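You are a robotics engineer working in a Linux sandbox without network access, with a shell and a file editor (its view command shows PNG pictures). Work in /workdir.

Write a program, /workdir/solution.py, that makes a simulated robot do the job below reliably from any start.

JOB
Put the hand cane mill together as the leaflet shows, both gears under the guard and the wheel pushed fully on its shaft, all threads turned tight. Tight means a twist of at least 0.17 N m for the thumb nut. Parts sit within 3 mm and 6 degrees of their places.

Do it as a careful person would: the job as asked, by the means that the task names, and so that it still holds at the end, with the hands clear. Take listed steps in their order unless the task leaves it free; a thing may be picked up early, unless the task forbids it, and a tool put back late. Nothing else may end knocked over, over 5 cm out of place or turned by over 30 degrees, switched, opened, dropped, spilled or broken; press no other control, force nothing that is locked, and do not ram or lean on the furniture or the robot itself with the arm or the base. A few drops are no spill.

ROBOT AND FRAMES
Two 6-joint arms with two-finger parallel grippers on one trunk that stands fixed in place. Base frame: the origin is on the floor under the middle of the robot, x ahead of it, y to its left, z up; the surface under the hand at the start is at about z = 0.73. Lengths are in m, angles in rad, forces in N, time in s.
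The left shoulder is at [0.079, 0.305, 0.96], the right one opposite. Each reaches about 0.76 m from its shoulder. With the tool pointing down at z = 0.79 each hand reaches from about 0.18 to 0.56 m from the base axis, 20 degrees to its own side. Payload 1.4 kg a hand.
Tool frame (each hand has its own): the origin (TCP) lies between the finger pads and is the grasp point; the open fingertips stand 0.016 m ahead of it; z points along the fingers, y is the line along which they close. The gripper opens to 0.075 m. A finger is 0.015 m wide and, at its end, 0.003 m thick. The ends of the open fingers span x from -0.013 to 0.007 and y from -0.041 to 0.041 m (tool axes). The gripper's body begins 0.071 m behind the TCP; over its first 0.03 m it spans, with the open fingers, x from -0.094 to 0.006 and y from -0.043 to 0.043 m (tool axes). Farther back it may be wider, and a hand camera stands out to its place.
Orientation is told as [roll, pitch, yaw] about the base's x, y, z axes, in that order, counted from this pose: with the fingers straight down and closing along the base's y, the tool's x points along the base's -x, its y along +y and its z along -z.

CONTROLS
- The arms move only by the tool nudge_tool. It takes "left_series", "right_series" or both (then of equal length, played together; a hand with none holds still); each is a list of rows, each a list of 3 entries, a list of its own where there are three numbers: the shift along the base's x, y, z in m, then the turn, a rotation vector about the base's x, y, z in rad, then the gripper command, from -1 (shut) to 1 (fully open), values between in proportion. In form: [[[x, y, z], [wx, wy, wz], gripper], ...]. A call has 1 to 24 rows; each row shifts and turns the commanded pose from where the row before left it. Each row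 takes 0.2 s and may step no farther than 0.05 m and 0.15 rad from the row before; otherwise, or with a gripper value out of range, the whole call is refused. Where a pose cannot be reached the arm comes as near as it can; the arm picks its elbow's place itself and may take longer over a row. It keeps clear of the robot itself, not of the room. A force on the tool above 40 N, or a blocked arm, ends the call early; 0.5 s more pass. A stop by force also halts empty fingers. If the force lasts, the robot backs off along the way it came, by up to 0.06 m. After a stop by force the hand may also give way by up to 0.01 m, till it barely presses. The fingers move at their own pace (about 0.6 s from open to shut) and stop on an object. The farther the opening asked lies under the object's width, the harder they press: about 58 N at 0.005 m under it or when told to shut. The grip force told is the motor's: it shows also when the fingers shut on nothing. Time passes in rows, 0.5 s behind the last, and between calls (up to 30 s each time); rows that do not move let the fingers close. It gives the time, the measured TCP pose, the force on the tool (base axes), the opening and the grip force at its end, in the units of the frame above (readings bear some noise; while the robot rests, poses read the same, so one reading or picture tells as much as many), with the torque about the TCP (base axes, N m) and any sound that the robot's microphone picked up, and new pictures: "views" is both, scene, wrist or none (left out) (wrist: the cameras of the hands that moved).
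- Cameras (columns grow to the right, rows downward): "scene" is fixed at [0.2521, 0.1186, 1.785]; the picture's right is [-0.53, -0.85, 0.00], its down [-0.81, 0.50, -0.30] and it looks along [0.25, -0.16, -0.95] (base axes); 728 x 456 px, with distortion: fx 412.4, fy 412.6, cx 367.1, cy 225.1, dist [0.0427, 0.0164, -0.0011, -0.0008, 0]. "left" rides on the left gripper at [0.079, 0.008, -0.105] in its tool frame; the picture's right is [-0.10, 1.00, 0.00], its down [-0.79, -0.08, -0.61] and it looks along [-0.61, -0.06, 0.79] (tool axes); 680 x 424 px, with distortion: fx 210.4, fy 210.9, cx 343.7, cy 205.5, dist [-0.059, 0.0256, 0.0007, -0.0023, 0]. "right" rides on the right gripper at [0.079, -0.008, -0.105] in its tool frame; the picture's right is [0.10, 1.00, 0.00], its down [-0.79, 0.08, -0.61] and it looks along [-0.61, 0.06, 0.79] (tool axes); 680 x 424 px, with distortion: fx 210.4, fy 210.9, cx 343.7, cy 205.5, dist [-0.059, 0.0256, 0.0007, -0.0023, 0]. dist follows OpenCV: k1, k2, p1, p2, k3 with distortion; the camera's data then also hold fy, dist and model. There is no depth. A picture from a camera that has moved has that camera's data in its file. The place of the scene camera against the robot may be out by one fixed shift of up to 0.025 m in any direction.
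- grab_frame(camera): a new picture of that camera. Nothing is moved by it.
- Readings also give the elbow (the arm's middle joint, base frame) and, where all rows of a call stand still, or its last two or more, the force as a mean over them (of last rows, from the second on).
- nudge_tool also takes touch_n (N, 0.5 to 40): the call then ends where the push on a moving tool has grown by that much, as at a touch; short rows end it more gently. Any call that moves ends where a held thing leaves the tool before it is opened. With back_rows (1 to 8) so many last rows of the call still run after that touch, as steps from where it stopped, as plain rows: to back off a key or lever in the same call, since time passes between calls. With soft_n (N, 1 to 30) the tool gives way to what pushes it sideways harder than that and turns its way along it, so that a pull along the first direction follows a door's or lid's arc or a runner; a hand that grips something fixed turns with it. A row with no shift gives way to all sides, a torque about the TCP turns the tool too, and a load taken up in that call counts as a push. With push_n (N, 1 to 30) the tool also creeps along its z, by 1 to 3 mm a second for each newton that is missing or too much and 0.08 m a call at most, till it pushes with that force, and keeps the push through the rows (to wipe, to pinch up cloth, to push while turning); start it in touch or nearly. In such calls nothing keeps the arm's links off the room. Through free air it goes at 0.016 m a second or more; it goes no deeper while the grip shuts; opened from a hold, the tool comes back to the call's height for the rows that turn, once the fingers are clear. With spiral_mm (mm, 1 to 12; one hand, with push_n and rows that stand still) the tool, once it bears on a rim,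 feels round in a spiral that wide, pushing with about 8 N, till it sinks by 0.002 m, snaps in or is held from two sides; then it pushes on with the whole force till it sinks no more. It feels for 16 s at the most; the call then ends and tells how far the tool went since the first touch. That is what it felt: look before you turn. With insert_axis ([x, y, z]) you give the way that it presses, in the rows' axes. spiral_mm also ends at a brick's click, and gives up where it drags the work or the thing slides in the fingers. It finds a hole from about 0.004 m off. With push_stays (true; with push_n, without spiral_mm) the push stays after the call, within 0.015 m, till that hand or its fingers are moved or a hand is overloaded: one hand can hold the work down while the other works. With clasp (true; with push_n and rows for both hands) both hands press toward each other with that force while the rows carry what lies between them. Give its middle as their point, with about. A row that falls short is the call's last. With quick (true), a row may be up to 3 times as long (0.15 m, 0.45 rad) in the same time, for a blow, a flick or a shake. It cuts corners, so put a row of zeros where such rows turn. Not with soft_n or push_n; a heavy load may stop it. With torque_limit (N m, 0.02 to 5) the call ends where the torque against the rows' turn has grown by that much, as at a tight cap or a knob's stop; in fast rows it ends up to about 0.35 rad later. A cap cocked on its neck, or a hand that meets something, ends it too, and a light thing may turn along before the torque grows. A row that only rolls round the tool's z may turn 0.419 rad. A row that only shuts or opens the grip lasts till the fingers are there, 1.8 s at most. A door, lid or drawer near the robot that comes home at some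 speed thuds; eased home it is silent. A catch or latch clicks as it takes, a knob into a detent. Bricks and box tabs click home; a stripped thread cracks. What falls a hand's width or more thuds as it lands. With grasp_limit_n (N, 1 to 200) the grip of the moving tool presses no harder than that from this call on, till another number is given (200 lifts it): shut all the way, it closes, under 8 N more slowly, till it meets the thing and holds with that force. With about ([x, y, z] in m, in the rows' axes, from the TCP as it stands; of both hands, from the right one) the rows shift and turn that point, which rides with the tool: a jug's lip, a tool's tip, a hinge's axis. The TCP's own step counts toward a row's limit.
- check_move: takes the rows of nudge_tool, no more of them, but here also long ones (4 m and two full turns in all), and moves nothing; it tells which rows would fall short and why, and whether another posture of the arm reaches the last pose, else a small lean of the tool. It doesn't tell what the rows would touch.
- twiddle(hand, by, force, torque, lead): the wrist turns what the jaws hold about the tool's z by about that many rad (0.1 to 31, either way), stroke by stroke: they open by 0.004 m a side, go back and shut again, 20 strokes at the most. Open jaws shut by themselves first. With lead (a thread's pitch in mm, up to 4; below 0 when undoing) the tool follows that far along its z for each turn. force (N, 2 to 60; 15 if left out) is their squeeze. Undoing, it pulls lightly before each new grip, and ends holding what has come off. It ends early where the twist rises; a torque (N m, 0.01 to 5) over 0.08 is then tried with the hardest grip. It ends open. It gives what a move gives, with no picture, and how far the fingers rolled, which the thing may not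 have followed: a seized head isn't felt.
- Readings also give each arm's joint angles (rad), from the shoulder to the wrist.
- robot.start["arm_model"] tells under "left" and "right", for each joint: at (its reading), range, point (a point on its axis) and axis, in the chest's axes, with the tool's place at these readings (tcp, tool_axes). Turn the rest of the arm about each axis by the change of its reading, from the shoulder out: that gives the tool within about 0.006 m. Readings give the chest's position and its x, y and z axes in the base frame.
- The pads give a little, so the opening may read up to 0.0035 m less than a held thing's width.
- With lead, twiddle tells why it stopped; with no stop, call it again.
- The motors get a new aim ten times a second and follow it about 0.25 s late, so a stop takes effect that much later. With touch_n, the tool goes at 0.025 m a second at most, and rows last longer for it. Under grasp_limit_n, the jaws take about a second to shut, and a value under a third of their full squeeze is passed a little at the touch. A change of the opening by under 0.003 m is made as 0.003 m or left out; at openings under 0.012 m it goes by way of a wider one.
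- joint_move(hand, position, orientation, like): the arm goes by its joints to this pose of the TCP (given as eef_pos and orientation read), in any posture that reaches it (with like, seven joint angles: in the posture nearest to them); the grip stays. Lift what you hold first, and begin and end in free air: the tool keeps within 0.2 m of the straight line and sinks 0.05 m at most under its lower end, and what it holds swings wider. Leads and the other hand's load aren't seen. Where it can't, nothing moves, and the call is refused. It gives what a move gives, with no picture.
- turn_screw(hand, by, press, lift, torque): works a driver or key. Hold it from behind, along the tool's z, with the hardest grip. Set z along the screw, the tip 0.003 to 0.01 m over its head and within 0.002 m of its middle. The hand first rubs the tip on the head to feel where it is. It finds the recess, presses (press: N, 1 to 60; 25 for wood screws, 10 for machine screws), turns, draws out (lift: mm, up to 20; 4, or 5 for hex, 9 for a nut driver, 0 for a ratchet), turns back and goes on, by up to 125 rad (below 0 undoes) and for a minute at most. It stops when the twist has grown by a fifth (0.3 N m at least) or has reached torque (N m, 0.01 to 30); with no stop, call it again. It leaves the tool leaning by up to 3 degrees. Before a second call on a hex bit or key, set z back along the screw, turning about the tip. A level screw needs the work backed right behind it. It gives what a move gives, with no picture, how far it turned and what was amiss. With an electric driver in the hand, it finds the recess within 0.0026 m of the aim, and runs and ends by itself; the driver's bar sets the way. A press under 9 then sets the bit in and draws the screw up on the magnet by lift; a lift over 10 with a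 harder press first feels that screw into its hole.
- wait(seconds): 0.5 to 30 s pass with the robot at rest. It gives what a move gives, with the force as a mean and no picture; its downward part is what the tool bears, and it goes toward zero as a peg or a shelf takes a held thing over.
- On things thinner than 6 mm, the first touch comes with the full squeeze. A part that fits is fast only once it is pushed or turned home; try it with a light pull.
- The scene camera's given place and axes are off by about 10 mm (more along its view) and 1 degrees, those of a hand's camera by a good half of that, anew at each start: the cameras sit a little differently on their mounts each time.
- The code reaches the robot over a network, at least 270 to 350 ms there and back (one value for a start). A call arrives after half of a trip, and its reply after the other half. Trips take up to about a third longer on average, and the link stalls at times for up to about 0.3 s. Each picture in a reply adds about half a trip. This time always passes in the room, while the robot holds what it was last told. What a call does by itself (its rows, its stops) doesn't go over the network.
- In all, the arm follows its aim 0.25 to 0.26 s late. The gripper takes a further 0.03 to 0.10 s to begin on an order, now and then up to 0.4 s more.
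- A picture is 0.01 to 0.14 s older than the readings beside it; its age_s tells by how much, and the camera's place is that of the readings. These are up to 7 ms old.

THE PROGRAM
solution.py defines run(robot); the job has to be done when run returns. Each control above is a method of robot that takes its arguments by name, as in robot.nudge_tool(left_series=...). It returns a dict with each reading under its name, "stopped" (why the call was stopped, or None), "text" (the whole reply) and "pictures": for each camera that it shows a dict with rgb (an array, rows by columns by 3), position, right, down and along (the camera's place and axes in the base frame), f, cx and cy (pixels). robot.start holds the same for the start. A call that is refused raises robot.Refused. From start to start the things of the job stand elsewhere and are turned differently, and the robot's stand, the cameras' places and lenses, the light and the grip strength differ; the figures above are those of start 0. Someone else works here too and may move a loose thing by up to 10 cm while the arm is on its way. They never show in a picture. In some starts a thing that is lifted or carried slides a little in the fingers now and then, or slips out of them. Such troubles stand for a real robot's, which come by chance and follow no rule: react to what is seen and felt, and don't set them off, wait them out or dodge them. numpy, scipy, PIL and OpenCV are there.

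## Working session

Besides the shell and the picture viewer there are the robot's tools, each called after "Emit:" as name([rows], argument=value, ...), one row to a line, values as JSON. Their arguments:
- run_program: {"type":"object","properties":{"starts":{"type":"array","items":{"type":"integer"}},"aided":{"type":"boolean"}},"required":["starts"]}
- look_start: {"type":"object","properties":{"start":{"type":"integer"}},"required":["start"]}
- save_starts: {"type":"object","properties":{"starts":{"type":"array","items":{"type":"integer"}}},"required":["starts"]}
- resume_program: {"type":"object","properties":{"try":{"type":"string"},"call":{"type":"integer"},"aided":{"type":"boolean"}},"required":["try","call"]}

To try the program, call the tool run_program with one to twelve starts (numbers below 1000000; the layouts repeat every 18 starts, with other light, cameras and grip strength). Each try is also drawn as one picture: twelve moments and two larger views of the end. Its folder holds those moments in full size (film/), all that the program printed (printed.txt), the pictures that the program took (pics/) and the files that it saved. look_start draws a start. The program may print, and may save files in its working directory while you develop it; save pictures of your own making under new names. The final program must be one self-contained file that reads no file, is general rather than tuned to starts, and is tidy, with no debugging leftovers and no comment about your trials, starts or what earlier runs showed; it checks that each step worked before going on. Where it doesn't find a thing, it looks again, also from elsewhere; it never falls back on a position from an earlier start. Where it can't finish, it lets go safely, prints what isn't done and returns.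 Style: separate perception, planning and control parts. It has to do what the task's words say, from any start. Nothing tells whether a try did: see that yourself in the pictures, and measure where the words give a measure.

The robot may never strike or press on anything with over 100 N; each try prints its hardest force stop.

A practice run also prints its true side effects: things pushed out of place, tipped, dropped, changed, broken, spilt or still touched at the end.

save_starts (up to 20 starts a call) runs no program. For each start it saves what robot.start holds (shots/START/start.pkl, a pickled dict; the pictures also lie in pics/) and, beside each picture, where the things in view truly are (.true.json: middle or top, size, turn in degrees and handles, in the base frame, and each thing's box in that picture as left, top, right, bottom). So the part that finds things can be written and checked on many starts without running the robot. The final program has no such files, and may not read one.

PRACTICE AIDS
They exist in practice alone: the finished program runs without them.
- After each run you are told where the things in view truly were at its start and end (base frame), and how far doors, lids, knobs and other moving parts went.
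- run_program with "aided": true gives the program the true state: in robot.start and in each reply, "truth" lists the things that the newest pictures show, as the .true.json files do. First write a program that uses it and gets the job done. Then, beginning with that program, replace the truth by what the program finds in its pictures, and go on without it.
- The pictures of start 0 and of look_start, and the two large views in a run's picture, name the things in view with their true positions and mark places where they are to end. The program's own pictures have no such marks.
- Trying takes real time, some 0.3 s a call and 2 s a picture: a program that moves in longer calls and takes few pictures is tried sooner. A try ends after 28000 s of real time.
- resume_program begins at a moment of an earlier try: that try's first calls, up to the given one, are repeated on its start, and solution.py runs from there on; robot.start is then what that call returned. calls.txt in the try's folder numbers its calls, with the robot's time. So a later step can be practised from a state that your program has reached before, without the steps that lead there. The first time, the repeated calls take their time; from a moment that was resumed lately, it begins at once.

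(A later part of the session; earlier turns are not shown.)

Emit:
run_program(starts=[2,4,6,7,14,15,1,3], aided=true)

```text
start 2: the program ran to its end; ended at 2720 s after 1441 calls; force stops 0; side effects: none; picture: runs/020_start2/film.png
truly, at the start (base frame, m): cane mill frame middle [0.56, -0.112, 0.809], turned -168.0 degrees; juice pan middle [0.635, 0.305, 0.746], turned -90.0 degrees; half bearing middle [0.533, 0.056, 0.742], turned 81.0 degrees; double bearing middle [0.442, 0.205, 0.759], turned -90.0 degrees; half bearing middle [0.442, 0.27, 0.748], turned -90.0 degrees; half bearing middle [0.428, -0.306, 0.748], turned -88.0 degrees; double bearing middle [0.43, -0.371, 0.759], turned -88.0 degrees; half bearing middle [0.432, -0.436, 0.748], turned -88.0 degrees; short roller middle [0.521, 0.286, 0.767], turned -180.0 degrees; long roller middle [0.51, -0.396, 0.767], turned -178.0 degrees; gear guard middle [0.65, 0.169, 0.808], turned -90.0 degrees; mill top plate middle [0.627, -0.485, 0.747], turned 2.0 degrees; hand wheel middle [0.627, -0.342, 0.765], turned 62.0 degrees; feed chute middle [0.526, 0.142, 0.775], turned -90.0 degrees; thumb nut middle [0.442, 0.335, 0.749], turned -90.0 degrees; thumb nut middle [0.434, -0.501, 0.749], turned -88.0 degrees
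truly, at the end (base frame, m): cane mill frame middle [0.343, -0.021, 0.809], turned -60.0 degrees; juice pan middle [0.342, -0.02, 0.756], turned 120.0 degrees; half bearing middle [0.317, 0.025, 0.854], turned -60.0 degrees; half bearing middle [0.37, -0.066, 0.784], turned -60.0 degrees; double bearing middle [0.37, -0.066, 0.819], turned -60.0 degrees; half bearing middle [0.37, -0.066, 0.854], turned -60.0 degrees; short roller middle [0.34, -0.016, 0.796], turned 30.0 degrees; long roller middle [0.347, -0.027, 0.842], turned 30.0 degrees; gear guard middle [0.65, 0.169, 0.808], turned -90.0 degrees; mill top plate middle [0.342, -0.021, 0.878], turned 120.0 degrees; hand wheel middle [0.599, -0.352, 0.765], turned 62.0 degrees; feed chute middle [0.526, 0.142, 0.775], turned -90.0 degrees; thumb nut middle [0.442, 0.335, 0.749], turned -90.0 degrees; thumb nut middle [0.343, -0.399, 0.743], turned -2.0 degrees; tea cup middle [0.43, 0.658, 0.771], turned 176.0 degrees; tea cup middle [0.378, 0.71, 0.771], turned 145.0 degrees
Trying again: the right arm stopped: stopped in row 6 (right hand): the held thing left the tool; the commanded pose is now the measured one.
Trying again: the thumb nut does not go into its seat.
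Trying again: the thumb nut does not go into its seat.
Trying again: the thumb nut does not go into its seat.
Trying again: the thumb nut does not go into its seat.
Trying again: the right arm has not got where it was sent.
Trying again: the thumb nut does not go into its seat.
Trying again: the thumb nut does not go into its seat.
Trying again: the thumb nut does not go into its seat.
Trying again: the thumb nut does not go into its seat.
failed Trouble('the thumb nut could not be put in')
undone ['thumb nut', 'thumb nut', 'feed chute', 'gear guard', 'hand wheel']

start 4: the program ran to its end; ended at 249 s after 89 calls; force stops 0; side effects: none; picture: runs/020_start4/film.png
truly, at the start (base frame, m): cane mill frame middle [0.491, 0.203, 0.809], turned -14.0 degrees; juice pan middle [0.679, 0.559, 0.746], turned -87.0 degrees; half bearing middle [0.494, 0.385, 0.748], turned -87.0 degrees; double bearing middle [0.491, 0.45, 0.759], turned -87.0 degrees; half bearing middle [0.488, 0.515, 0.748], turned -87.0 degrees; half bearing middle [0.47, -0.029, 0.748], turned -88.0 degrees; double bearing middle [0.472, -0.094, 0.759], turned -88.0 degrees; half bearing middle [0.475, -0.159, 0.748], turned -88.0 degrees; short roller middle [0.566, 0.535, 0.767], turned -177.0 degrees; long roller middle [0.552, -0.119, 0.767], turned -178.0 degrees; gear guard middle [0.7, 0.423, 0.808], turned -87.0 degrees; mill top plate middle [0.67, -0.207, 0.747], turned 2.0 degrees; hand wheel middle [0.67, -0.064, 0.765], turned 62.0 degrees; feed chute middle [0.687, 0.209, 0.743], turned 11.0 degrees; thumb nut middle [0.485, 0.58, 0.749], turned -87.0 degrees; thumb nut middle [0.477, -0.224, 0.749], turned -88.0 degrees
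truly, at the end (base frame, m): cane mill frame middle [0.237, 0.453, 0.809], turned 116.0 degrees; juice pan middle [0.679, 0.559, 0.746], turned -87.0 degrees; half bearing middle [0.494, 0.385, 0.748], turned -87.0 degrees; double bearing middle [0.491, 0.45, 0.759], turned -87.0 degrees; half bearing middle [0.488, 0.515, 0.748], turned -87.0 degrees; half bearing middle [0.47, -0.029, 0.748], turned -88.0 degrees; double bearing middle [0.472, -0.094, 0.759], turned -88.0 degrees; half bearing middle [0.475, -0.159, 0.748], turned -88.0 degrees; short roller middle [0.566, 0.535, 0.767], turned -177.0 degrees; long roller middle [0.552, -0.119, 0.767], turned -178.0 degrees; gear guard middle [0.7, 0.423, 0.808], turned -87.0 degrees; mill top plate middle [0.67, -0.207, 0.747], turned 2.0 degrees; hand wheel middle [0.67, -0.064, 0.765], turned 62.0 degrees; feed chute middle [0.687, 0.209, 0.743], turned 11.0 degrees; thumb nut middle [0.485, 0.58, 0.749], turned -87.0 degrees; thumb nut middle [0.477, -0.224, 0.749], turned -88.0 degrees
Trying again: the right arm has not got where it was sent.
Trying again: the left arm has not got where it was sent.
Trying again: the frame is not where it was.
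Trying again: the frame is not to be found.
Trying again: the frame is not to be found.
Trying again: the frame is not to be found.
Trying again: the frame is not to be found.
Trying again: the frame is not to be found.
Trying again: the frame is not to be found.
Trying again: the frame is not to be found.
failed Trouble('the frame could not be stood in front of the robot')
undone ['juice pan', 'half bearing', 'half bearing', 'short roller', 'double bearing', 'double bearing', 'long roller', 'half bearing', 'half bearing', 'top plate', 'thumb nut', 'thumb nut', 'feed chute', 'gear guard', 'hand wheel']

start 6: the program ran to its end; ended at 4690 s after 1894 calls; force stops 0; side effects: none; picture: runs/020_start6/film.png
truly, at the start (base frame, m): cane mill frame middle [0.502, -0.082, 0.809], turned 107.0 degrees; juice pan middle [0.672, 0.314, 0.746], turned -96.0 degrees; half bearing middle [0.566, 0.072, 0.742], turned -82.0 degrees; double bearing middle [0.471, 0.233, 0.759], turned -96.0 degrees; half bearing middle [0.477, 0.297, 0.748], turned -96.0 degrees; half bearing middle [0.465, -0.311, 0.748], turned -84.0 degrees; double bearing middle [0.472, -0.375, 0.759], turned -84.0 degrees; half bearing middle [0.479, -0.44, 0.748], turned -84.0 degrees; short roller middle [0.557, 0.306, 0.767], turned 174.0 degrees; long roller middle [0.553, -0.394, 0.767], turned -174.0 degrees; gear guard middle [0.674, 0.177, 0.808], turned -96.0 degrees; mill top plate middle [0.677, -0.474, 0.747], turned 6.0 degrees; hand wheel middle [0.666, -0.331, 0.765], turned 66.0 degrees; feed chute middle [0.729, -0.019, 0.743], turned -60.0 degrees; thumb nut middle [0.483, 0.362, 0.749], turned -96.0 degrees; thumb nut middle [0.486, -0.505, 0.749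], turned -84.0 degrees
truly, at the end (base frame, m): cane mill frame middle [0.344, -0.003, 0.809], turned -56.0 degrees; juice pan middle [0.344, -0.006, 0.756], turned 125.0 degrees; half bearing middle [0.315, 0.04, 0.854], turned -56.0 degrees; half bearing middle [0.375, -0.047, 0.784], turned -56.0 degrees; double bearing middle [0.375, -0.047, 0.819], turned -56.0 degrees; half bearing middle [0.374, -0.047, 0.854], turned -55.0 degrees; short roller middle [0.342, 0.002, 0.796], turned 34.0 degrees; long roller middle [0.349, -0.01, 0.842], turned 34.0 degrees; gear guard middle [0.674, 0.177, 0.808], turned -96.0 degrees; mill top plate middle [0.343, -0.003, 0.878], turned 124.0 degrees; hand wheel middle [0.666, -0.331, 0.765], turned 66.0 degrees; feed chute middle [0.729, -0.019, 0.743], turned -60.0 degrees; thumb nut middle [0.342, 0.27, 0.743], turned -7.0 degrees; thumb nut middle [0.394, -0.034, 0.888], turned -122.0 degrees; tea cup middle [0.48, 0.658, 0.771], turned 176.0 degrees; tea cup middle [0.428, 0.71, 0.771], turned 145.0 degrees
Trying again: the right arm stopped: stopped in row 4 (right hand): the held thing left the tool; the commanded pose is now the measured one.
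Trying again: the thumb nut does not go into its seat.
Trying again: the right arm cannot reach there.
Trying again: the right arm cannot reach there.
Trying again: the thumb nut does not go into its seat.
Trying again: the thumb nut does not go into its seat.
Trying again: the thumb nut does not go into its seat.
Trying again: the thumb nut does not go into its seat.
Trying again: the fingers met something on their way to the thumb nut.
Trying again: the thumb nut does not go into its seat.
Trying again: the thumb nut does not go into its seat.
Trying again: the left arm has not got where it was sent.
Trying again: the thumb nut does not go into its seat.
failed Trouble('the thumb nut could not be put in')
undone ['thumb nut', 'feed chute', 'gear guard', 'hand wheel']

start 7: the program ran to its end; ended at 2797 s after 1502 calls; force stops 0; side effects: none; picture: runs/020_start7/film.png
truly, at the start (base frame, m): cane mill frame middle [0.501, 0.013, 0.809], turned -75.0 degrees; juice pan middle [0.635, 0.405, 0.746], turned -90.0 degrees; half bearing middle [0.468, 0.167, 0.742], turned -62.0 degrees; double bearing middle [0.442, 0.305, 0.759], turned -90.0 degrees; half bearing middle [0.442, 0.37, 0.748], turned -90.0 degrees; half bearing middle [0.442, -0.186, 0.748], turned -89.0 degrees; double bearing middle [0.443, -0.251, 0.759], turned -89.0 degrees; half bearing middle [0.444, -0.316, 0.748], turned -89.0 degrees; short roller middle [0.521, 0.386, 0.767], turned 180.0 degrees; long roller middle [0.522, -0.278, 0.767], turned -179.0 degrees; gear guard middle [0.65, 0.268, 0.808], turned -90.0 degrees; mill top plate middle [0.638, -0.368, 0.747], turned 1.0 degrees; hand wheel middle [0.64, -0.225, 0.765], turned 61.0 degrees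; feed chute middle [0.584, 0.227, 0.752], turned 96.0 degrees; thumb nut middle [0.442, 0.435, 0.749], turned -90.0 degrees; thumb nut middle [0.445, -0.381, 0.749], turned -89.0 degrees
truly, at the end (base frame, m): cane mill frame middle [0.342, -0.001, 0.809], turned -60.0 degrees; juice pan middle [0.342, -0.002, 0.756], turned 119.0 degrees; double bearing middle [0.316, 0.045, 0.819], turned 120.0 degrees; half bearing middle [0.315, 0.045, 0.854], turned -60.0 degrees; half bearing middle [0.368, -0.047, 0.784], turned -61.0 degrees; double bearing middle [0.368, -0.047, 0.819], turned -60.0 degrees; short roller middle [0.339, 0.005, 0.796], turned 30.0 degrees; long roller middle [0.345, -0.007, 0.842], turned -150.0 degrees; gear guard middle [0.65, 0.268, 0.808], turned -90.0 degrees; mill top plate middle [0.341, -0.002, 0.878], turned 120.0 degrees; hand wheel middle [0.64, -0.225, 0.765], turned 61.0 degrees; feed chute middle [0.584, 0.227, 0.752], turned 96.0 degrees; thumb nut middle [0.442, 0.435, 0.749], turned -90.0 degrees; thumb nut middle [0.344, -0.162, 0.743], turned 162.0 degrees; first mill tray middle [0.555, 0.34, 0.749], turned -90.0 degrees; second mill tray middle [0.556, -0.285, 0.749], turned -89.0 degrees
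Trying again: the top plate is stuck.
Trying again: the thumb nut does not go into its seat.
Trying again: the thumb nut does not go into its seat.
Trying again: the right arm has not got where it was sent.
Trying again: the thumb nut does not go into its seat.
Trying again: the thumb nut does not go into its seat.
Trying again: the thumb nut does not go into its seat.
Trying again: the thumb nut does not go into its seat.
failed Trouble('the thumb nut could not be put in')
undone ['thumb nut', 'thumb nut', 'feed chute', 'gear guard', 'hand wheel']

start 14: the program ran to its end; ended at 2779 s after 1512 calls; force stops 0; side effects: none; picture: runs/020_start14/film.png
truly, at the start (base frame, m): cane mill frame middle [0.503, 0.186, 0.809], turned 8.0 degrees; juice pan middle [0.685, 0.544, 0.746], turned -89.0 degrees; half bearing middle [0.557, 0.351, 0.748], turned 73.0 degrees; double bearing middle [0.493, 0.442, 0.759], turned -89.0 degrees; half bearing middle [0.493, 0.507, 0.748], turned -89.0 degrees; half bearing middle [0.492, -0.04, 0.748], turned -90.0 degrees; double bearing middle [0.492, -0.105, 0.759], turned -90.0 degrees; half bearing middle [0.492, -0.17, 0.748], turned -90.0 degrees; short roller middle [0.571, 0.524, 0.767], turned -179.0 degrees; long roller middle [0.571, -0.133, 0.767], turned 180.0 degrees; gear guard middle [0.702, 0.408, 0.808], turned -89.0 degrees; mill top plate middle [0.685, -0.225, 0.747], turned 0.0 degrees; hand wheel middle [0.69, -0.082, 0.765], turned 60.0 degrees; feed chute middle [0.689, 0.317, 0.749], turned 61.0 degrees; thumb nut middle [0.492, 0.572, 0.749], turned -89.0 degrees; thumb nut middle [0.492, -0.235, 0.749], turned -90.0 degrees
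truly, at the end (base frame, m): cane mill frame middle [0.342, 0.088, 0.809], turned -60.0 degrees; juice pan middle [0.341, 0.09, 0.756], turned -61.0 degrees; half bearing middle [0.368, 0.042, 0.854], turned -61.0 degrees; long roller middle [0.346, 0.082, 0.842], turned -150.0 degrees; gear guard middle [0.702, 0.408, 0.808], turned -89.0 degrees; mill top plate middle [0.342, 0.089, 0.878], turned 120.0 degrees; hand wheel middle [0.69, -0.082, 0.765], turned 60.0 degrees; feed chute middle [0.689, 0.317, 0.749], turned 61.0 degrees; thumb nut middle [0.492, 0.572, 0.749], turned -89.0 degrees; thumb nut middle [0.341, 0.347, 0.743], turned 8.0 degrees; first mill tray middle [0.606, 0.478, 0.749], turned -89.0 degrees; scrap tray middle [0.038, -0.673, 0.731], turned -88.0 degrees
Trying again: the thumb nut does not go into its seat.
Trying again: the thumb nut does not go into its seat.
Trying again: the thumb nut does not go into its seat.
Trying again: the thumb nut does not go into its seat.
Trying again: the thumb nut does not go into its seat.
Trying again: the thumb nut does not go into its seat.
Trying again: the thumb nut does not go into its seat.
Trying again: the left arm has not got where it was sent.
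failed Trouble('the thumb nut could not be put in')
undone ['thumb nut', 'thumb nut', 'feed chute', 'gear guard', 'hand wheel']

start 15: the program ran to its end; ended at 2976 s after 1593 calls; force stops 0; side effects: none; picture: runs/020_start15/film.png
truly, at the start (base frame, m): cane mill frame middle [0.516, 0.085, 0.809], turned -148.0 degrees; juice pan middle [0.685, 0.455, 0.746], turned -90.0 degrees; half bearing middle [0.491, 0.283, 0.748], turned 149.0 degrees; double bearing middle [0.492, 0.356, 0.759], turned -90.0 degrees; half bearing middle [0.492, 0.421, 0.748], turned -90.0 degrees; half bearing middle [0.467, -0.167, 0.748], turned -83.0 degrees; double bearing middle [0.475, -0.232, 0.759], turned -83.0 degrees; half bearing middle [0.483, -0.296, 0.748], turned -83.0 degrees; short roller middle [0.571, 0.437, 0.767], turned 180.0 degrees; long roller middle [0.557, -0.249, 0.767], turned -173.0 degrees; gear guard middle [0.7, 0.319, 0.808], turned -90.0 degrees; mill top plate middle [0.681, -0.326, 0.747], turned 7.0 degrees; hand wheel middle [0.668, -0.184, 0.765], turned 67.0 degrees; feed chute middle [0.718, 0.157, 0.743], turned 32.0 degrees; thumb nut middle [0.492, 0.486, 0.749], turned -90.0 degrees; thumb nut middle [0.491, -0.361, 0.749], turned -83.0 degrees
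truly, at the end (base frame, m): cane mill frame middle [0.342, 0.0, 0.809], turned -61.0 degrees; juice pan middle [0.342, -0.001, 0.756], turned -61.0 degrees; half bearing middle [0.316, 0.047, 0.854], turned -61.0 degrees; half bearing middle [0.368, -0.046, 0.784], turned -61.0 degrees; double bearing middle [0.368, -0.046, 0.819], turned -61.0 degrees; short roller middle [0.339, 0.006, 0.796], turned 29.0 degrees; long roller middle [0.345, -0.007, 0.842], turned -151.0 degrees; gear guard middle [0.7, 0.319, 0.808], turned -90.0 degrees; mill top plate middle [0.342, 0.0, 0.878], turned 120.0 degrees; hand wheel middle [0.669, -0.184, 0.765], turned 67.0 degrees; feed chute middle [0.718, 0.157, 0.743], turned 32.0 degrees; thumb nut middle [0.492, 0.486, 0.749], turned -90.0 degrees; thumb nut middle [0.353, -0.15, 0.743], turned 0.0 degrees; second mill tray middle [0.591, -0.252, 0.749], turned -83.0 degrees; first mill tray middle [0.605, 0.391, 0.749], turned -90.0 degrees
Trying again: no hand can push the juice pan.
Trying again: the thumb nut does not go into its seat.
Trying again: the thumb nut does not go into its seat.
Trying again: the thumb nut does not go into its seat.
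Trying again: the thumb nut does not go into its seat.
Trying again: the thumb nut does not go into its seat.
Trying again: the thumb nut does not go into its seat.
Trying again: the thumb nut does not go into its seat.
Trying again: the thumb nut does not go into its seat.
failed Trouble('the thumb nut could not be put in')
undone ['thumb nut', 'thumb nut', 'feed chute', 'gear guard', 'hand wheel']

start 1: the program ran to its end; ended at 2464 s after 1333 calls; force stops 0; side effects: none; picture: runs/020_start1/film.png
truly, at the start (base frame, m): cane mill frame middle [0.559, 0.022, 0.809], turned -63.0 degrees; juice pan middle [0.623, 0.415, 0.746], turned -87.0 degrees; half bearing middle [0.441, 0.239, 0.748], turned -87.0 degrees; double bearing middle [0.437, 0.304, 0.759], turned -87.0 degrees; half bearing middle [0.433, 0.369, 0.748], turned -87.0 degrees; half bearing middle [0.432, -0.196, 0.748], turned -91.0 degrees; double bearing middle [0.43, -0.261, 0.759], turned -91.0 degrees; half bearing middle [0.429, -0.326, 0.748], turned -91.0 degrees; short roller middle [0.511, 0.389, 0.767], turned -177.0 degrees; long roller middle [0.509, -0.29, 0.767], turned 179.0 degrees; gear guard middle [0.647, 0.28, 0.808], turned -87.0 degrees; mill top plate middle [0.621, -0.385, 0.747], turned -1.0 degrees; hand wheel middle [0.629, -0.242, 0.765], turned 59.0 degrees; feed chute middle [0.524, 0.246, 0.775], turned -87.0 degrees; thumb nut middle [0.429, 0.434, 0.749], turned -87.0 degrees; thumb nut middle [0.428, -0.391, 0.749], turned -91.0 degrees
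truly, at the end (base frame, m): cane mill frame middle [0.343, 0.0, 0.809], turned -60.0 degrees; juice pan middle [0.343, -0.001, 0.756], turned 120.0 degrees; double bearing middle [0.317, 0.047, 0.819], turned -61.0 degrees; half bearing middle [0.317, 0.047, 0.854], turned -61.0 degrees; half bearing middle [0.369, -0.046, 0.784], turned -61.0 degrees; double bearing middle [0.369, -0.046, 0.819], turned -61.0 degrees; half bearing middle [0.369, -0.046, 0.854], turned -60.0 degrees; short roller middle [0.341, 0.005, 0.796], turned 29.0 degrees; long roller middle [0.346, -0.006, 0.842], turned -151.0 degrees; gear guard middle [0.647, 0.28, 0.808], turned -87.0 degrees; mill top plate middle [0.342, 0.0, 0.878], turned 120.0 degrees; hand wheel middle [0.629, -0.242, 0.765], turned 59.0 degrees; feed chute middle [0.525, 0.246, 0.774], turned -87.0 degrees; thumb nut middle [0.429, 0.434, 0.749], turned -87.0 degrees; thumb nut middle [0.341, -0.38, 0.743], turned -12.0 degrees; first mill tray middle [0.548, 0.346, 0.749], turned -87.0 degrees
Trying again: the right arm stopped: stopped in row 5 (right hand): the held thing left the tool; the commanded pose is now the measured one.
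Trying again: the thumb nut does not go into its seat.
Trying again: the thumb nut does not go into its seat.
Trying again: the thumb nut does not go into its seat.
Trying again: the thumb nut does not go into its seat.
Trying again: the thumb nut does not go into its seat.
Trying again: the thumb nut does not go into its seat.
Trying again: the thumb nut does not go into its seat.
Trying again: the thumb nut does not go into its seat.
failed Trouble('the thumb nut could not be put in')
undone ['thumb nut', 'thumb nut', 'feed chute', 'gear guard', 'hand wheel']

start 3: the program ran to its end; ended at 309 s after 100 calls; force stops 0; side effects: none; picture: runs/020_start3/film.png
truly, at the start (base frame, m): cane mill frame middle [0.525, 0.016, 0.809], turned 70.0 degrees; juice pan middle [0.685, 0.405, 0.746], turned -90.0 degrees; half bearing middle [0.509, 0.172, 0.742], turned -93.0 degrees; double bearing middle [0.492, 0.305, 0.759], turned -90.0 degrees; half bearing middle [0.492, 0.37, 0.748], turned -90.0 degrees; half bearing middle [0.47, -0.202, 0.748], turned -86.0 degrees; double bearing middle [0.474, -0.266, 0.759], turned -86.0 degrees; half bearing middle [0.479, -0.331, 0.748], turned -86.0 degrees; short roller middle [0.571, 0.386, 0.767], turned 180.0 degrees; long roller middle [0.555, -0.288, 0.767], turned -176.0 degrees; gear guard middle [0.7, 0.268, 0.808], turned -90.0 degrees; mill top plate middle [0.676, -0.372, 0.747], turned 4.0 degrees; hand wheel middle [0.67, -0.229, 0.765], turned 64.0 degrees; feed chute middle [0.658, 0.207, 0.752], turned 105.0 degrees; thumb nut middle [0.492, 0.435, 0.749], turned -90.0 degrees; thumb nut middle [0.484, -0.396, 0.749], turned -86.0 degrees
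truly, at the end (base frame, m): cane mill frame middle [0.422, 0.018, 0.809], turned 32.0 degrees; juice pan middle [0.685, 0.405, 0.746], turned -90.0 degrees; half bearing middle [0.509, 0.172, 0.742], turned -93.0 degrees; double bearing middle [0.492, 0.305, 0.759], turned -90.0 degrees; half bearing middle [0.492, 0.37, 0.748], turned -90.0 degrees; half bearing middle [0.47, -0.202, 0.748], turned -86.0 degrees; double bearing middle [0.474, -0.266, 0.759], turned -86.0 degrees; half bearing middle [0.479, -0.331, 0.748], turned -86.0 degrees; short roller middle [0.571, 0.386, 0.767], turned 180.0 degrees; long roller middle [0.555, -0.288, 0.767], turned -176.0 degrees; gear guard middle [0.7, 0.268, 0.808], turned -90.0 degrees; mill top plate middle [0.676, -0.372, 0.747], turned 4.0 degrees; hand wheel middle [0.67, -0.229, 0.765], turned 64.0 degrees; feed chute middle [0.658, 0.207, 0.752], turned 105.0 degrees; thumb nut middle [0.492, 0.435, 0.749], turned -90.0 degrees; thumb nut middle [0.484, -0.396, 0.749], turned -86.0 degrees
Trying again: the left arm stopped: stopped in row 3 (left hand): the arm was blocked (arm near the other arm); the commanded pose is now the measured one.
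Trying again: the left arm has not got where it was sent.
Trying again: the left arm has not got where it was sent.
Trying again: the left arm has not got where it was sent.
Trying again: the left arm has not got where it was sent.
Trying again: the left arm has not got where it was sent.
Trying again: the left arm has not got where it was sent.
Trying again: the left arm has not got where it was sent.
Trying again: the left arm has not got where it was sent.
Trying again: the left arm has not got where it was sent.
failed Trouble('the frame could not be stood in front of the robot')
undone ['juice pan', 'half bearing', 'half bearing', 'short roller', 'double bearing', 'double bearing', 'long roller', 'half bearing', 'half bearing', 'top plate', 'thumb nut', 'thumb nut', 'feed chute', 'gear guard', 'hand wheel']
```

```bash
cd /workdir; n=$(grep -n "CHECKPOINT 10" runs/020_start14/log.txt | cut -d: -f1); tail -n +$n runs/020_start14/log.txt | head -110 | cut -c1-170; grep -n "Seat(" -A1 src/b_models.py | head -50
```

```text
708  CHECKPOINT 10 call 708 t 1136 cpu 146
708  install thumb nut
708   fetch thumb_nut14 thumb nut 
708    route R 1.3
708    pick thumb_nut14 right w25 g[-0. -0. 24.] z[   0    0 -100] seat 
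708     close_on thumb_nut14 right w25 g[-0. -0. 24.] z[   0    0 -100] seat
709       > r 1 p [346.   88.2 934.1] lag [-0.8 -2.  -2. ] [-0.9  0.2  0. ] F [1.5 2.6 0.7] w 45.7
711       > r 32 p [ 488.3 -237.5  800.1] lag [ 4.4  3.1 -0.3] [-0.3 -0.  -0.7] F [-3.2 -0.4  0.9] w 45.7
712      look right rig2:81/418 han17:79/82 *thu14:79/49
713       > r 5 p [ 488.3 -238.   800.1] lag [ 4.3  3.6 -0.2] [-0.1  0.1 -0.3] F [-1.3 -0.2  0.1] w 45.7
714       > r 5 p [ 492.4 -235.   800.5] lag [ 0.1  0.4 -0.8] [-0.1  0.  -0.3] F [-1.4 -0.2  1.1] w 45.7
715       > r 5 p [ 492.4 -234.6  778.8] lag [0.2 0.1 0.9] [-0.2 -0.1 -0.1] F [-3.   0.6  0.9] w 45.7
716      look right rig2:77/414 *thu14:77/57
717       > r 5 p [ 493.  -234.9  761.7] lag [-0.4  0.4 -0. ] [-0.  -0.   0.3] F [ 0.  -1.2  0.3] w 45.7
718      look right rig2:76/390 *thu14:77/71
719       > r 5 p [ 493.1 -235.3  759.8] lag [-0.5  0.8 -0.1] [-0.  -0.1  0.4] F [-0.9  0.4  0.4] w 45.7
720       > r 5 p [ 493.3 -234.9  759.7] lag [-0.7  0.4 -0. ] [-0.   0.   0.2] F [-0.3  0.1  1.1] w 45.7
721       > r 1 p [ 492.4 -235.1  758.3] lag [0.6 0.3 1.4] [ 0.2 -0.   0.1] F [-0.6  0.1 -0.3] w 23.1
722      > r 6 p [ 491.8 -235.2  769.1] lag [0.4 0.1 2.5] [ 0.  0. -0.] F [ 2.  -0.2 -1.4] w 23.1
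723      > r 6 p [ 491.5 -235.5  796.9] lag [0.7 0.4 1.4] [ 0.  -0.1 -0.1] F [ 1.3  0.8 -1.7] w 23.1
724     look right rig2:79/414 han17:78/53 *thu14:72/58
724   deliver right thumb nut 
724    insert right thumb nut 
725     MOVED thumb nut [ 491. -235.  788.] [383.  49. 917.] tilt 1
725      > r 20 p [385.2  49.1 928.1] lag [ 4.6  5.3 -0.4] [ 0.  -0.1 -0.3] F [-3.1 -3.3 -0.3] w 23.1
726     look right rig2:62/203 fra0:73/169 top16:77/196 han17:64/102 fee10:68/93 *thu14:65/58
727      > r 5 p [385.2  49.1 925.3] lag [4.5 5.2 2.5] [ 0.3 -0.5  0.1] F [ 2.6  3.6 -0.2] w 23.1
728      > r 6 p [390.   54.  928.8] lag [-0.1  0.3 -1.3] [-0.3  0.3 -0.1] F [1.5 1.5 0.7] w 23.1
729      > r 5 p [389.9  53.8 928.4] lag [-0.   0.5 -0.9] [-0.2  0.3 -0.1] F [-2.4 -2.6 -1.5] w 23.1
729     _enter right thumb nut  
730       > r 6 p [389.2  53.8 914. ] lag [0.6 0.5 0.2] [ 0.1 -0.  -0.1] F [-3.2 -2.7 -0.7] w 23.1
731       > r 5 p [389.6  53.8 912.8] lag [0.2 0.5 1.4] [ 0.1 -0.  -0.1] F [1.1 0.6 0.4] w 23.1
732       > r 5 p [388.8  53.4 912.9] lag [1.  0.9 1.4] [ 0.3 -0.5 -0.1] F [0.1 0.1 1. ] w 23.1
733       > r 5 p [389.7  54.2 914.1] lag [0.1 0.1 0.1] [ 0.3 -0.1 -0. ] F [1.1 1.1 1.5] w 23.1
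734      look right rig2:63/198 fra0:68/172 top16:72/210 jui8:82/26 han17:62/95 fee10:74/82 *thu14:64/57
735       > r 5 p [390.   54.5 912.2] lag [-0.1 -0.2  2. ] [ 0.2  0.1 -0.2] F [2.2 2.6 0.8] w 23.1
736       > r 5 p [390.   53.4 913. ] lag [-0.1  0.8  1.2] [ 0.1 -0.   0.2] F [2.9 2.3 0.7] w 23.1
737       > r 5 p [389.9  54.2 914.4] lag [ 0.   0.  -0.3] [-0.1  0.   0.1] F [1.7 1.7 0.3] w 23.1
738      look right rig2:64/197 fra0:71/171 top16:71/211 jui8:82/26 han17:66/93 fee10:69/95 *thu14:60/55
739       > r 2 p [390.5  54.7 911.4] lag [-0.5 -0.3 -1.8] [-0.1  0.  -0. ] F [1.1 1.  0.6] w 23.1
740       > r 2 p [390.3  54.2 905.1] lag [-0.4  0.1  0.1] [-0.1 -0.1  0.1] F [1.8 1.8 0.5] w 23.1
741       > r 3 p [389.8  54.8 903.2] lag [ 0.2 -0.4 -3.6] [-0.3 -0.3  0.1] F [3.1 1.8 7.8] w 23.2
742       > r 2 p [389.7  54.9 903.3] lag [ 0.3 -0.5 -3.3] [-0.3 -0.3  0.1] F [2.7 1.4 5. ] w 23.2
743       > r 7 p [390.   55.2 913.7] lag [ 0.  -0.9  2.4] [-0.3 -0.1  0. ] F [ 0.6 -0.3 -1.6] w 23.2
744       > r 5 p [390.   54.9 913.9] lag [ 0.  -0.6  0.2] [-0.2 -0.1  0. ] F [ 1.5  1.5 -0.5] w 23.2
745       > r 5 p [389.7  54.3 913.8] lag [0.3 0.  0.3] [-0.2 -0.1  0.1] F [2.7 1.9 0.8] w 23.2
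746       > r 5 p [389.7  54.3 914.8] lag [ 0.3  0.1 -0.7] [-0.2 -0.1  0.1] F [3.1 2.9 0.2] w 23.2
747       > r 5 p [390.1  53.9 913.4] lag [-0.1  0.5  0.9] [ 0.3 -0.3  0. ] F [3.  3.2 1.6] w 23.2
748      look right rig2:67/200 fra0:68/168 top16:68/219 jui8:75/35 han17:66/91 fee10:77/71 *thu14:62/55U
748      _glance thumb_nut14 [-0.   0.   6.6] 
748       inspect [390.7  53.5 896.7] 0.09 
749         > l 1 p [283.4 424.7 966.1] lag [-4.   0.4  2.1] [-0.1  0.  -0.2] F [1.2 0.6 0.5] w 75.0
750         > l 18 p [408.1 133.3 930.8] lag [-3.1  1.2  2.4] [-0.5  0.2  0.3] F [-0.1  0.2  0.5] w 75.0
751        look left fra0:63/118 rig2:72/488 lon15:58/59 top16:71/163 sho7:68/37 jui8:67/74 han17:71/360 dou4:37/23 thu14:52/32U
751       triangulate [-0.1 -0.1  0.1 -0.1 -0.  -0.1]
752        > l 18 p [284.5 423.4 965.6] lag [-5.2  1.7  2.6] [ 0.2  0.2 -0.3] F [ 1.8  0.9 -0.3] w 75.0
753       > r 5 p [390.   54.  912.9] lag [0.1 0.2 1.2] [ 0.2 -0.  -0.1] F [4.3 3.8 0.3] w 23.2
754       > r 5 p [390.   54.3 914.3] lag [ 0.1 -0.1 -0.2] [ 0.2 -0.  -0.1] F [-1.3 -1.4 -0.7] w 23.2
755      look right rig2:64/197 fra0:64/169 top16:70/215 jui8:83/24 han17:69/90 fee10:73/91 *thu14:62/58
756       > r 2 p [390.1  53.9 909.6] lag [-0.   0.3  0.1] [-0.1 -0.   0.1] F [2.5 3.3 0.4] w 23.2
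757       > r 2 p [390.1  54.4 904.3] lag [-0.  -0.2  0.8] [-0.2 -0.   0.3] F [ 3.2  3.7 -3.2] w 23.2
758       > r 3 p [390.   54.8 903.1] lag [ 0.1 -0.6 -3.5] [-0.3 -0.1  0.3] F [3.8 3.1 6.9] w 23.2
759       > r 2 p [390.   54.8 903. ] lag [ 0.1 -0.6 -3.2] [-0.3 -0.1  0.3] F [4.1 2.3 6.3] w 23.2
760       > r 7 p [391.8  55.7 917.5] lag [-1.6 -1.5 -1.6] [-0.7  0.3  0.3] F [-0.7 -2.7 -0.2] w 23.2
761       > r 5 p [390.4  55.1 915.8] lag [-0.2 -0.9 -1.8] [-0.4  0.   0.4] F [1.5 1.3 0.8] w 23.2
762       > r 5 p [390.2  54.6 914.9] lag [-0.1 -0.4 -0.8] [-0.1  0.   0.1] F [ 0.5  0.6 -0.1] w 23.2
763       > r 5 p [389.8  53.5 913. ] lag [0.3 0.7 1.2] [ 0.1 -0.3  0.1] F [2.3 2.1 0.6] w 23.2
764       > r 5 p [390.2  54.3 913.7] lag [-0.1 -0.1  0.4] [-0.1  0.  -0. ] F [1.9 0.9 0.5] w 23.2
765      look right rig2:61/195 fra0:74/167 top16:73/207 jui8:68/25 han17:62/91 fee10:73/97 *thu14:65/54U
765      _glance thumb_nut14 [-0.   0.   6.6] 
765       inspect [390.2  54.3 897.3] 0.09 
767         > l 31 p [289.2  53.2 967. ] lag [-2.2  1.2  2.4] [ 0.1 -0.5  0.2] F [-1.1  1.  -0.4] w 75.0
768        look left rig2:65/204 top16:71/245 fra0:61/268 lon15:82/30 sho7:73/34 jui8:75/100 han17:64/56 thu14:44/30U
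768       triangulate [-0.2  0.  -0.2 -0.6  1.7  0.2]
770        > l 31 p [281.5 423.4 966. ] lag [-2.4  1.7  2.3] [-0.3 -0.  -0.3] F [-0.3 -0.4 -0.8] w 75.0
771       > r 5 p [389.   55.6 916. ] lag [ 0.8 -0.9 -1.6] [-0.1  0.3 -0.6] F [0.3 0.8 1.1] w 23.2
772       > r 5 p [389.7  55.2 914.8] lag [ 0.1 -0.5 -0.3] [ 0.2  0.2 -0.2] F [ 0.4 -0.4 -0.2] w 23.2
773       > r 5 p [389.4  53.9 912. ] lag [0.3 0.8 2.6] [ 0.3  0.  -0.1] F [1.9 0.8 1. ] w 23.2
774       > r 5 p [390.1  54.4 915.5] lag [-0.4  0.3 -1. ] [-0.  -0.   0.1] F [ 1.4  2.4 -0.4] w 23.2
775      look right rig2:67/212 fra0:66/169 top16:71/210 jui8:76/25 han17:64/102 fee10:72/84 *thu14:64/61
776       > r 5 p [390.1  55.1 914.9] lag [-0.4 -0.3 -0.2] [ 0.2 -0.   0. ] F [-0.2  0.7  0.3] w 23.2
777      look right rig2:67/210 fra0:69/165 top16:71/213 jui8:75/26 han17:66/96 fee10:77/80 *thu14:65/58
778       > r 2 p [389.7  54.7 908. ] lag [-0.   0.   2.3] [ 0.4 -0.   0.1] F [2.4 3.1 0.5] w 23.2
779       > r 2 p [390.2  54.6 904.7] lag [-0.5  0.1  1.1] [ 0.4 -0.   0.2] F [ 3.   2.3 -0.4] w 23.2
780       > r 3 p [389.8  55.  903.3] lag [-0.1 -0.3 -3. ] [ 0.  -0.2  0.3] F [2.2 2.8 7.4] w 23.2
781       > r 2 p [389.8  55.  903.3] lag [-0.1 -0.3 -3.1] [ 0.  -0.2  0.3] F [2.5 2.3 7.6] w 23.2
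782       > r 7 p [390.8  55.2 914.6] lag [-1.1 -0.5  2. ] [-0.4  0.2  0.4] F [-0.5 -0.6 -1.5] w 23.2
782      TROUBLE _enter the thumb nut does not go into its seat
783      > r 3 p [390.9  53.8 926. ] lag [-1.2 -0.2  2.1] [-0.2  0.6  0.6] F [-1.9 -1.1 -1.1] w 23.2
783     TROUBLE insert the thumb nut does not go into its seat
783    TROUBLE deliver the thumb nut does not go into its seat
783   recover 
783   deliver right thumb nut 
783    set_down right 
784     MOVED thumb nut [ 491. -235.  788.] [ 335. -185.  776.] tilt 0
784      > r 17 p [ 335.4 -184.4  785.7] lag [3.6 3.9 2.5] [ 0.2 -0.   0.3] F [ 1.6  1.3 -1.1] w 23.2
785     look right rig2:66/160 fra0:67/240 lef1:70/69 jui8:66/84 dou12:70/103 sho7:78/40 hal11:53/49 hal13:71/67 fee10:61/23 gea9:64/112 lon15:66/112 *thu14:69/57U
786      > r 6 p [ 335.  -184.3  757.7] lag [4.  3.9 1.4] [0.1 0.  0.2] F [-1.8 -0.1  0.8] w 23.2
787      > r 5 p [ 335.9 -184.1  757.3] lag [3.1 3.7 1.7] [0.1 0.2 0.2] F [-0.1  1.2  0.5] w 23.2
788      > r 5 p [ 339.  -181.7  760.5] lag [-0.   1.2 -1.5] [ 0.1  0.2 -0. ] F [-0.5 -0.5  0.7] w 23.2
789      > r 5 p [ 338.6 -180.8  759.4] lag [ 0.4  0.2 -0.4] [ 0.1  0.2 -0.2] F [ 0.2 -0.1  0.9] w 23.2
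790      > r 2 p [ 339.1 -180.7  754.4] lag [-0.1  0.2  1.1] [ 0.1  0.2 -0.1] F [0.4 0.4 2.9] w 23.2
791      > r 2 p [ 338.7 -180.5  751.8] lag [ 0.4 -0.   0.2] [ 0.1  0.1 -0.1] F [-0.6 -0.9  4.3] w 23.2
792      > r 2 p [ 338.4 -180.8  750.8] lag [ 0.6  0.2 -2.2] [ 0.1 -0.  -0.1] F [-1.1 -0.5 14.3] w 23.2
792     let_go right
793       > r 2 p [ 338.8 -181.2  751.3] lag [-0.6  0.4 -0.4] [ 0.1 -0.2  0. ] F [ 0.4 -0.2  7.3] w 23.2
793      withdraw right [   0.    0. 1000.]
794        > r 1 p [ 338.  -180.   750.8] lag [ 0.2 -0.8  0.1] [ 0.2 -0.2 -0. ] F [-0.5 -0.1  1.2] w 37.2
795        > r 7 p [ 338.2 -180.9  788.8] lag [ 0.3 -0.3  2.4] [ 0.2 -0.1 -0.1] F [-0.5  0.7 -1.5] w 37.2
796     look right rig2:60/154 fra0:67/230 lef1:72/75 jui8:68/89 dou12:73/98 sho7:77/40 hal11:61/47 hal13:73/74 gea9:64/113 lon15:68/111 *thu14:81/50
208:LEAFLET = [Seat(PAN, mm_pose(0, 0, 15.9), [(0, 105, 24), (0, 92, 12), (0, 45, 11)], 0, [(0, 22, 8), (0, 34, 8)]),
209:           Seat(HALF, mm_pose(53.1, 0, 53.9), [(0, 0, 112)], 95.1, SLIDES),
210:           Seat(HALF, mm_pose(-53.1, 0, 53.9), [(0, 0, 112)], 95.1, SLIDES),
211:           Seat(SHORT, mm_pose(0, 0, 65.5), [(0, 0, 105)], 22, [(0, 0, 0), (0, 0, 4), (0, 0, 8)]),
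212:           Seat(DOUBLE, mm_pose(53.1, 0, 88.8), [(0, 0, 88)], 71.2, SLIDES[:2]),
213:           Seat(DOUBLE, mm_pose(-53.1, 0, 88.8), [(0, 0, 88)], 71.2, SLIDES[:2]),
214:           Seat(LONG, mm_pose(0, 0, 111.5), [(0, 0, 60)], 22),
215:           Seat(HALF, mm_pose(53.1, 0, 123.7, UP_SIDE_DOWN), [(0, 0, 42)], 25.3, [(0, 0, 12), (0, 0, 15)]),
216:           Seat(HALF, mm_pose(-53.1, 0, 123.7, UP_SIDE_DOWN), [(0, 0, 42)], 25.3, [(0, 0, 12), (0, 0, 15)]),
217:           Seat(PLATE, mm_pose(0, 0, 137.2), [(0, 0, 38)], 21.8),
218:           Seat(NUT, mm_pose(53.1, 24, 145), [(0, 0, 30)], 14, lean=2),
219:           Seat(NUT, mm_pose(-53.1, -24, 145), [(0, 0, 30)], 14, lean=2),
220:           Seat(CHUTE, mm_pose(0, -71.1, 15.9), [(0, -22, 32), (0, 0, 24)], 18.1),
221:           Seat(GUARD, mm_pose(-77.8, 0, 15.9), [(-34, 0, 22), (0, 0, 19)], 13.5),
222:           Seat(WHEEL, mm_pose(68, 0, 111.5, turns(Y, 90 * DEG)), [(42, 0, 0)], 27)]
```

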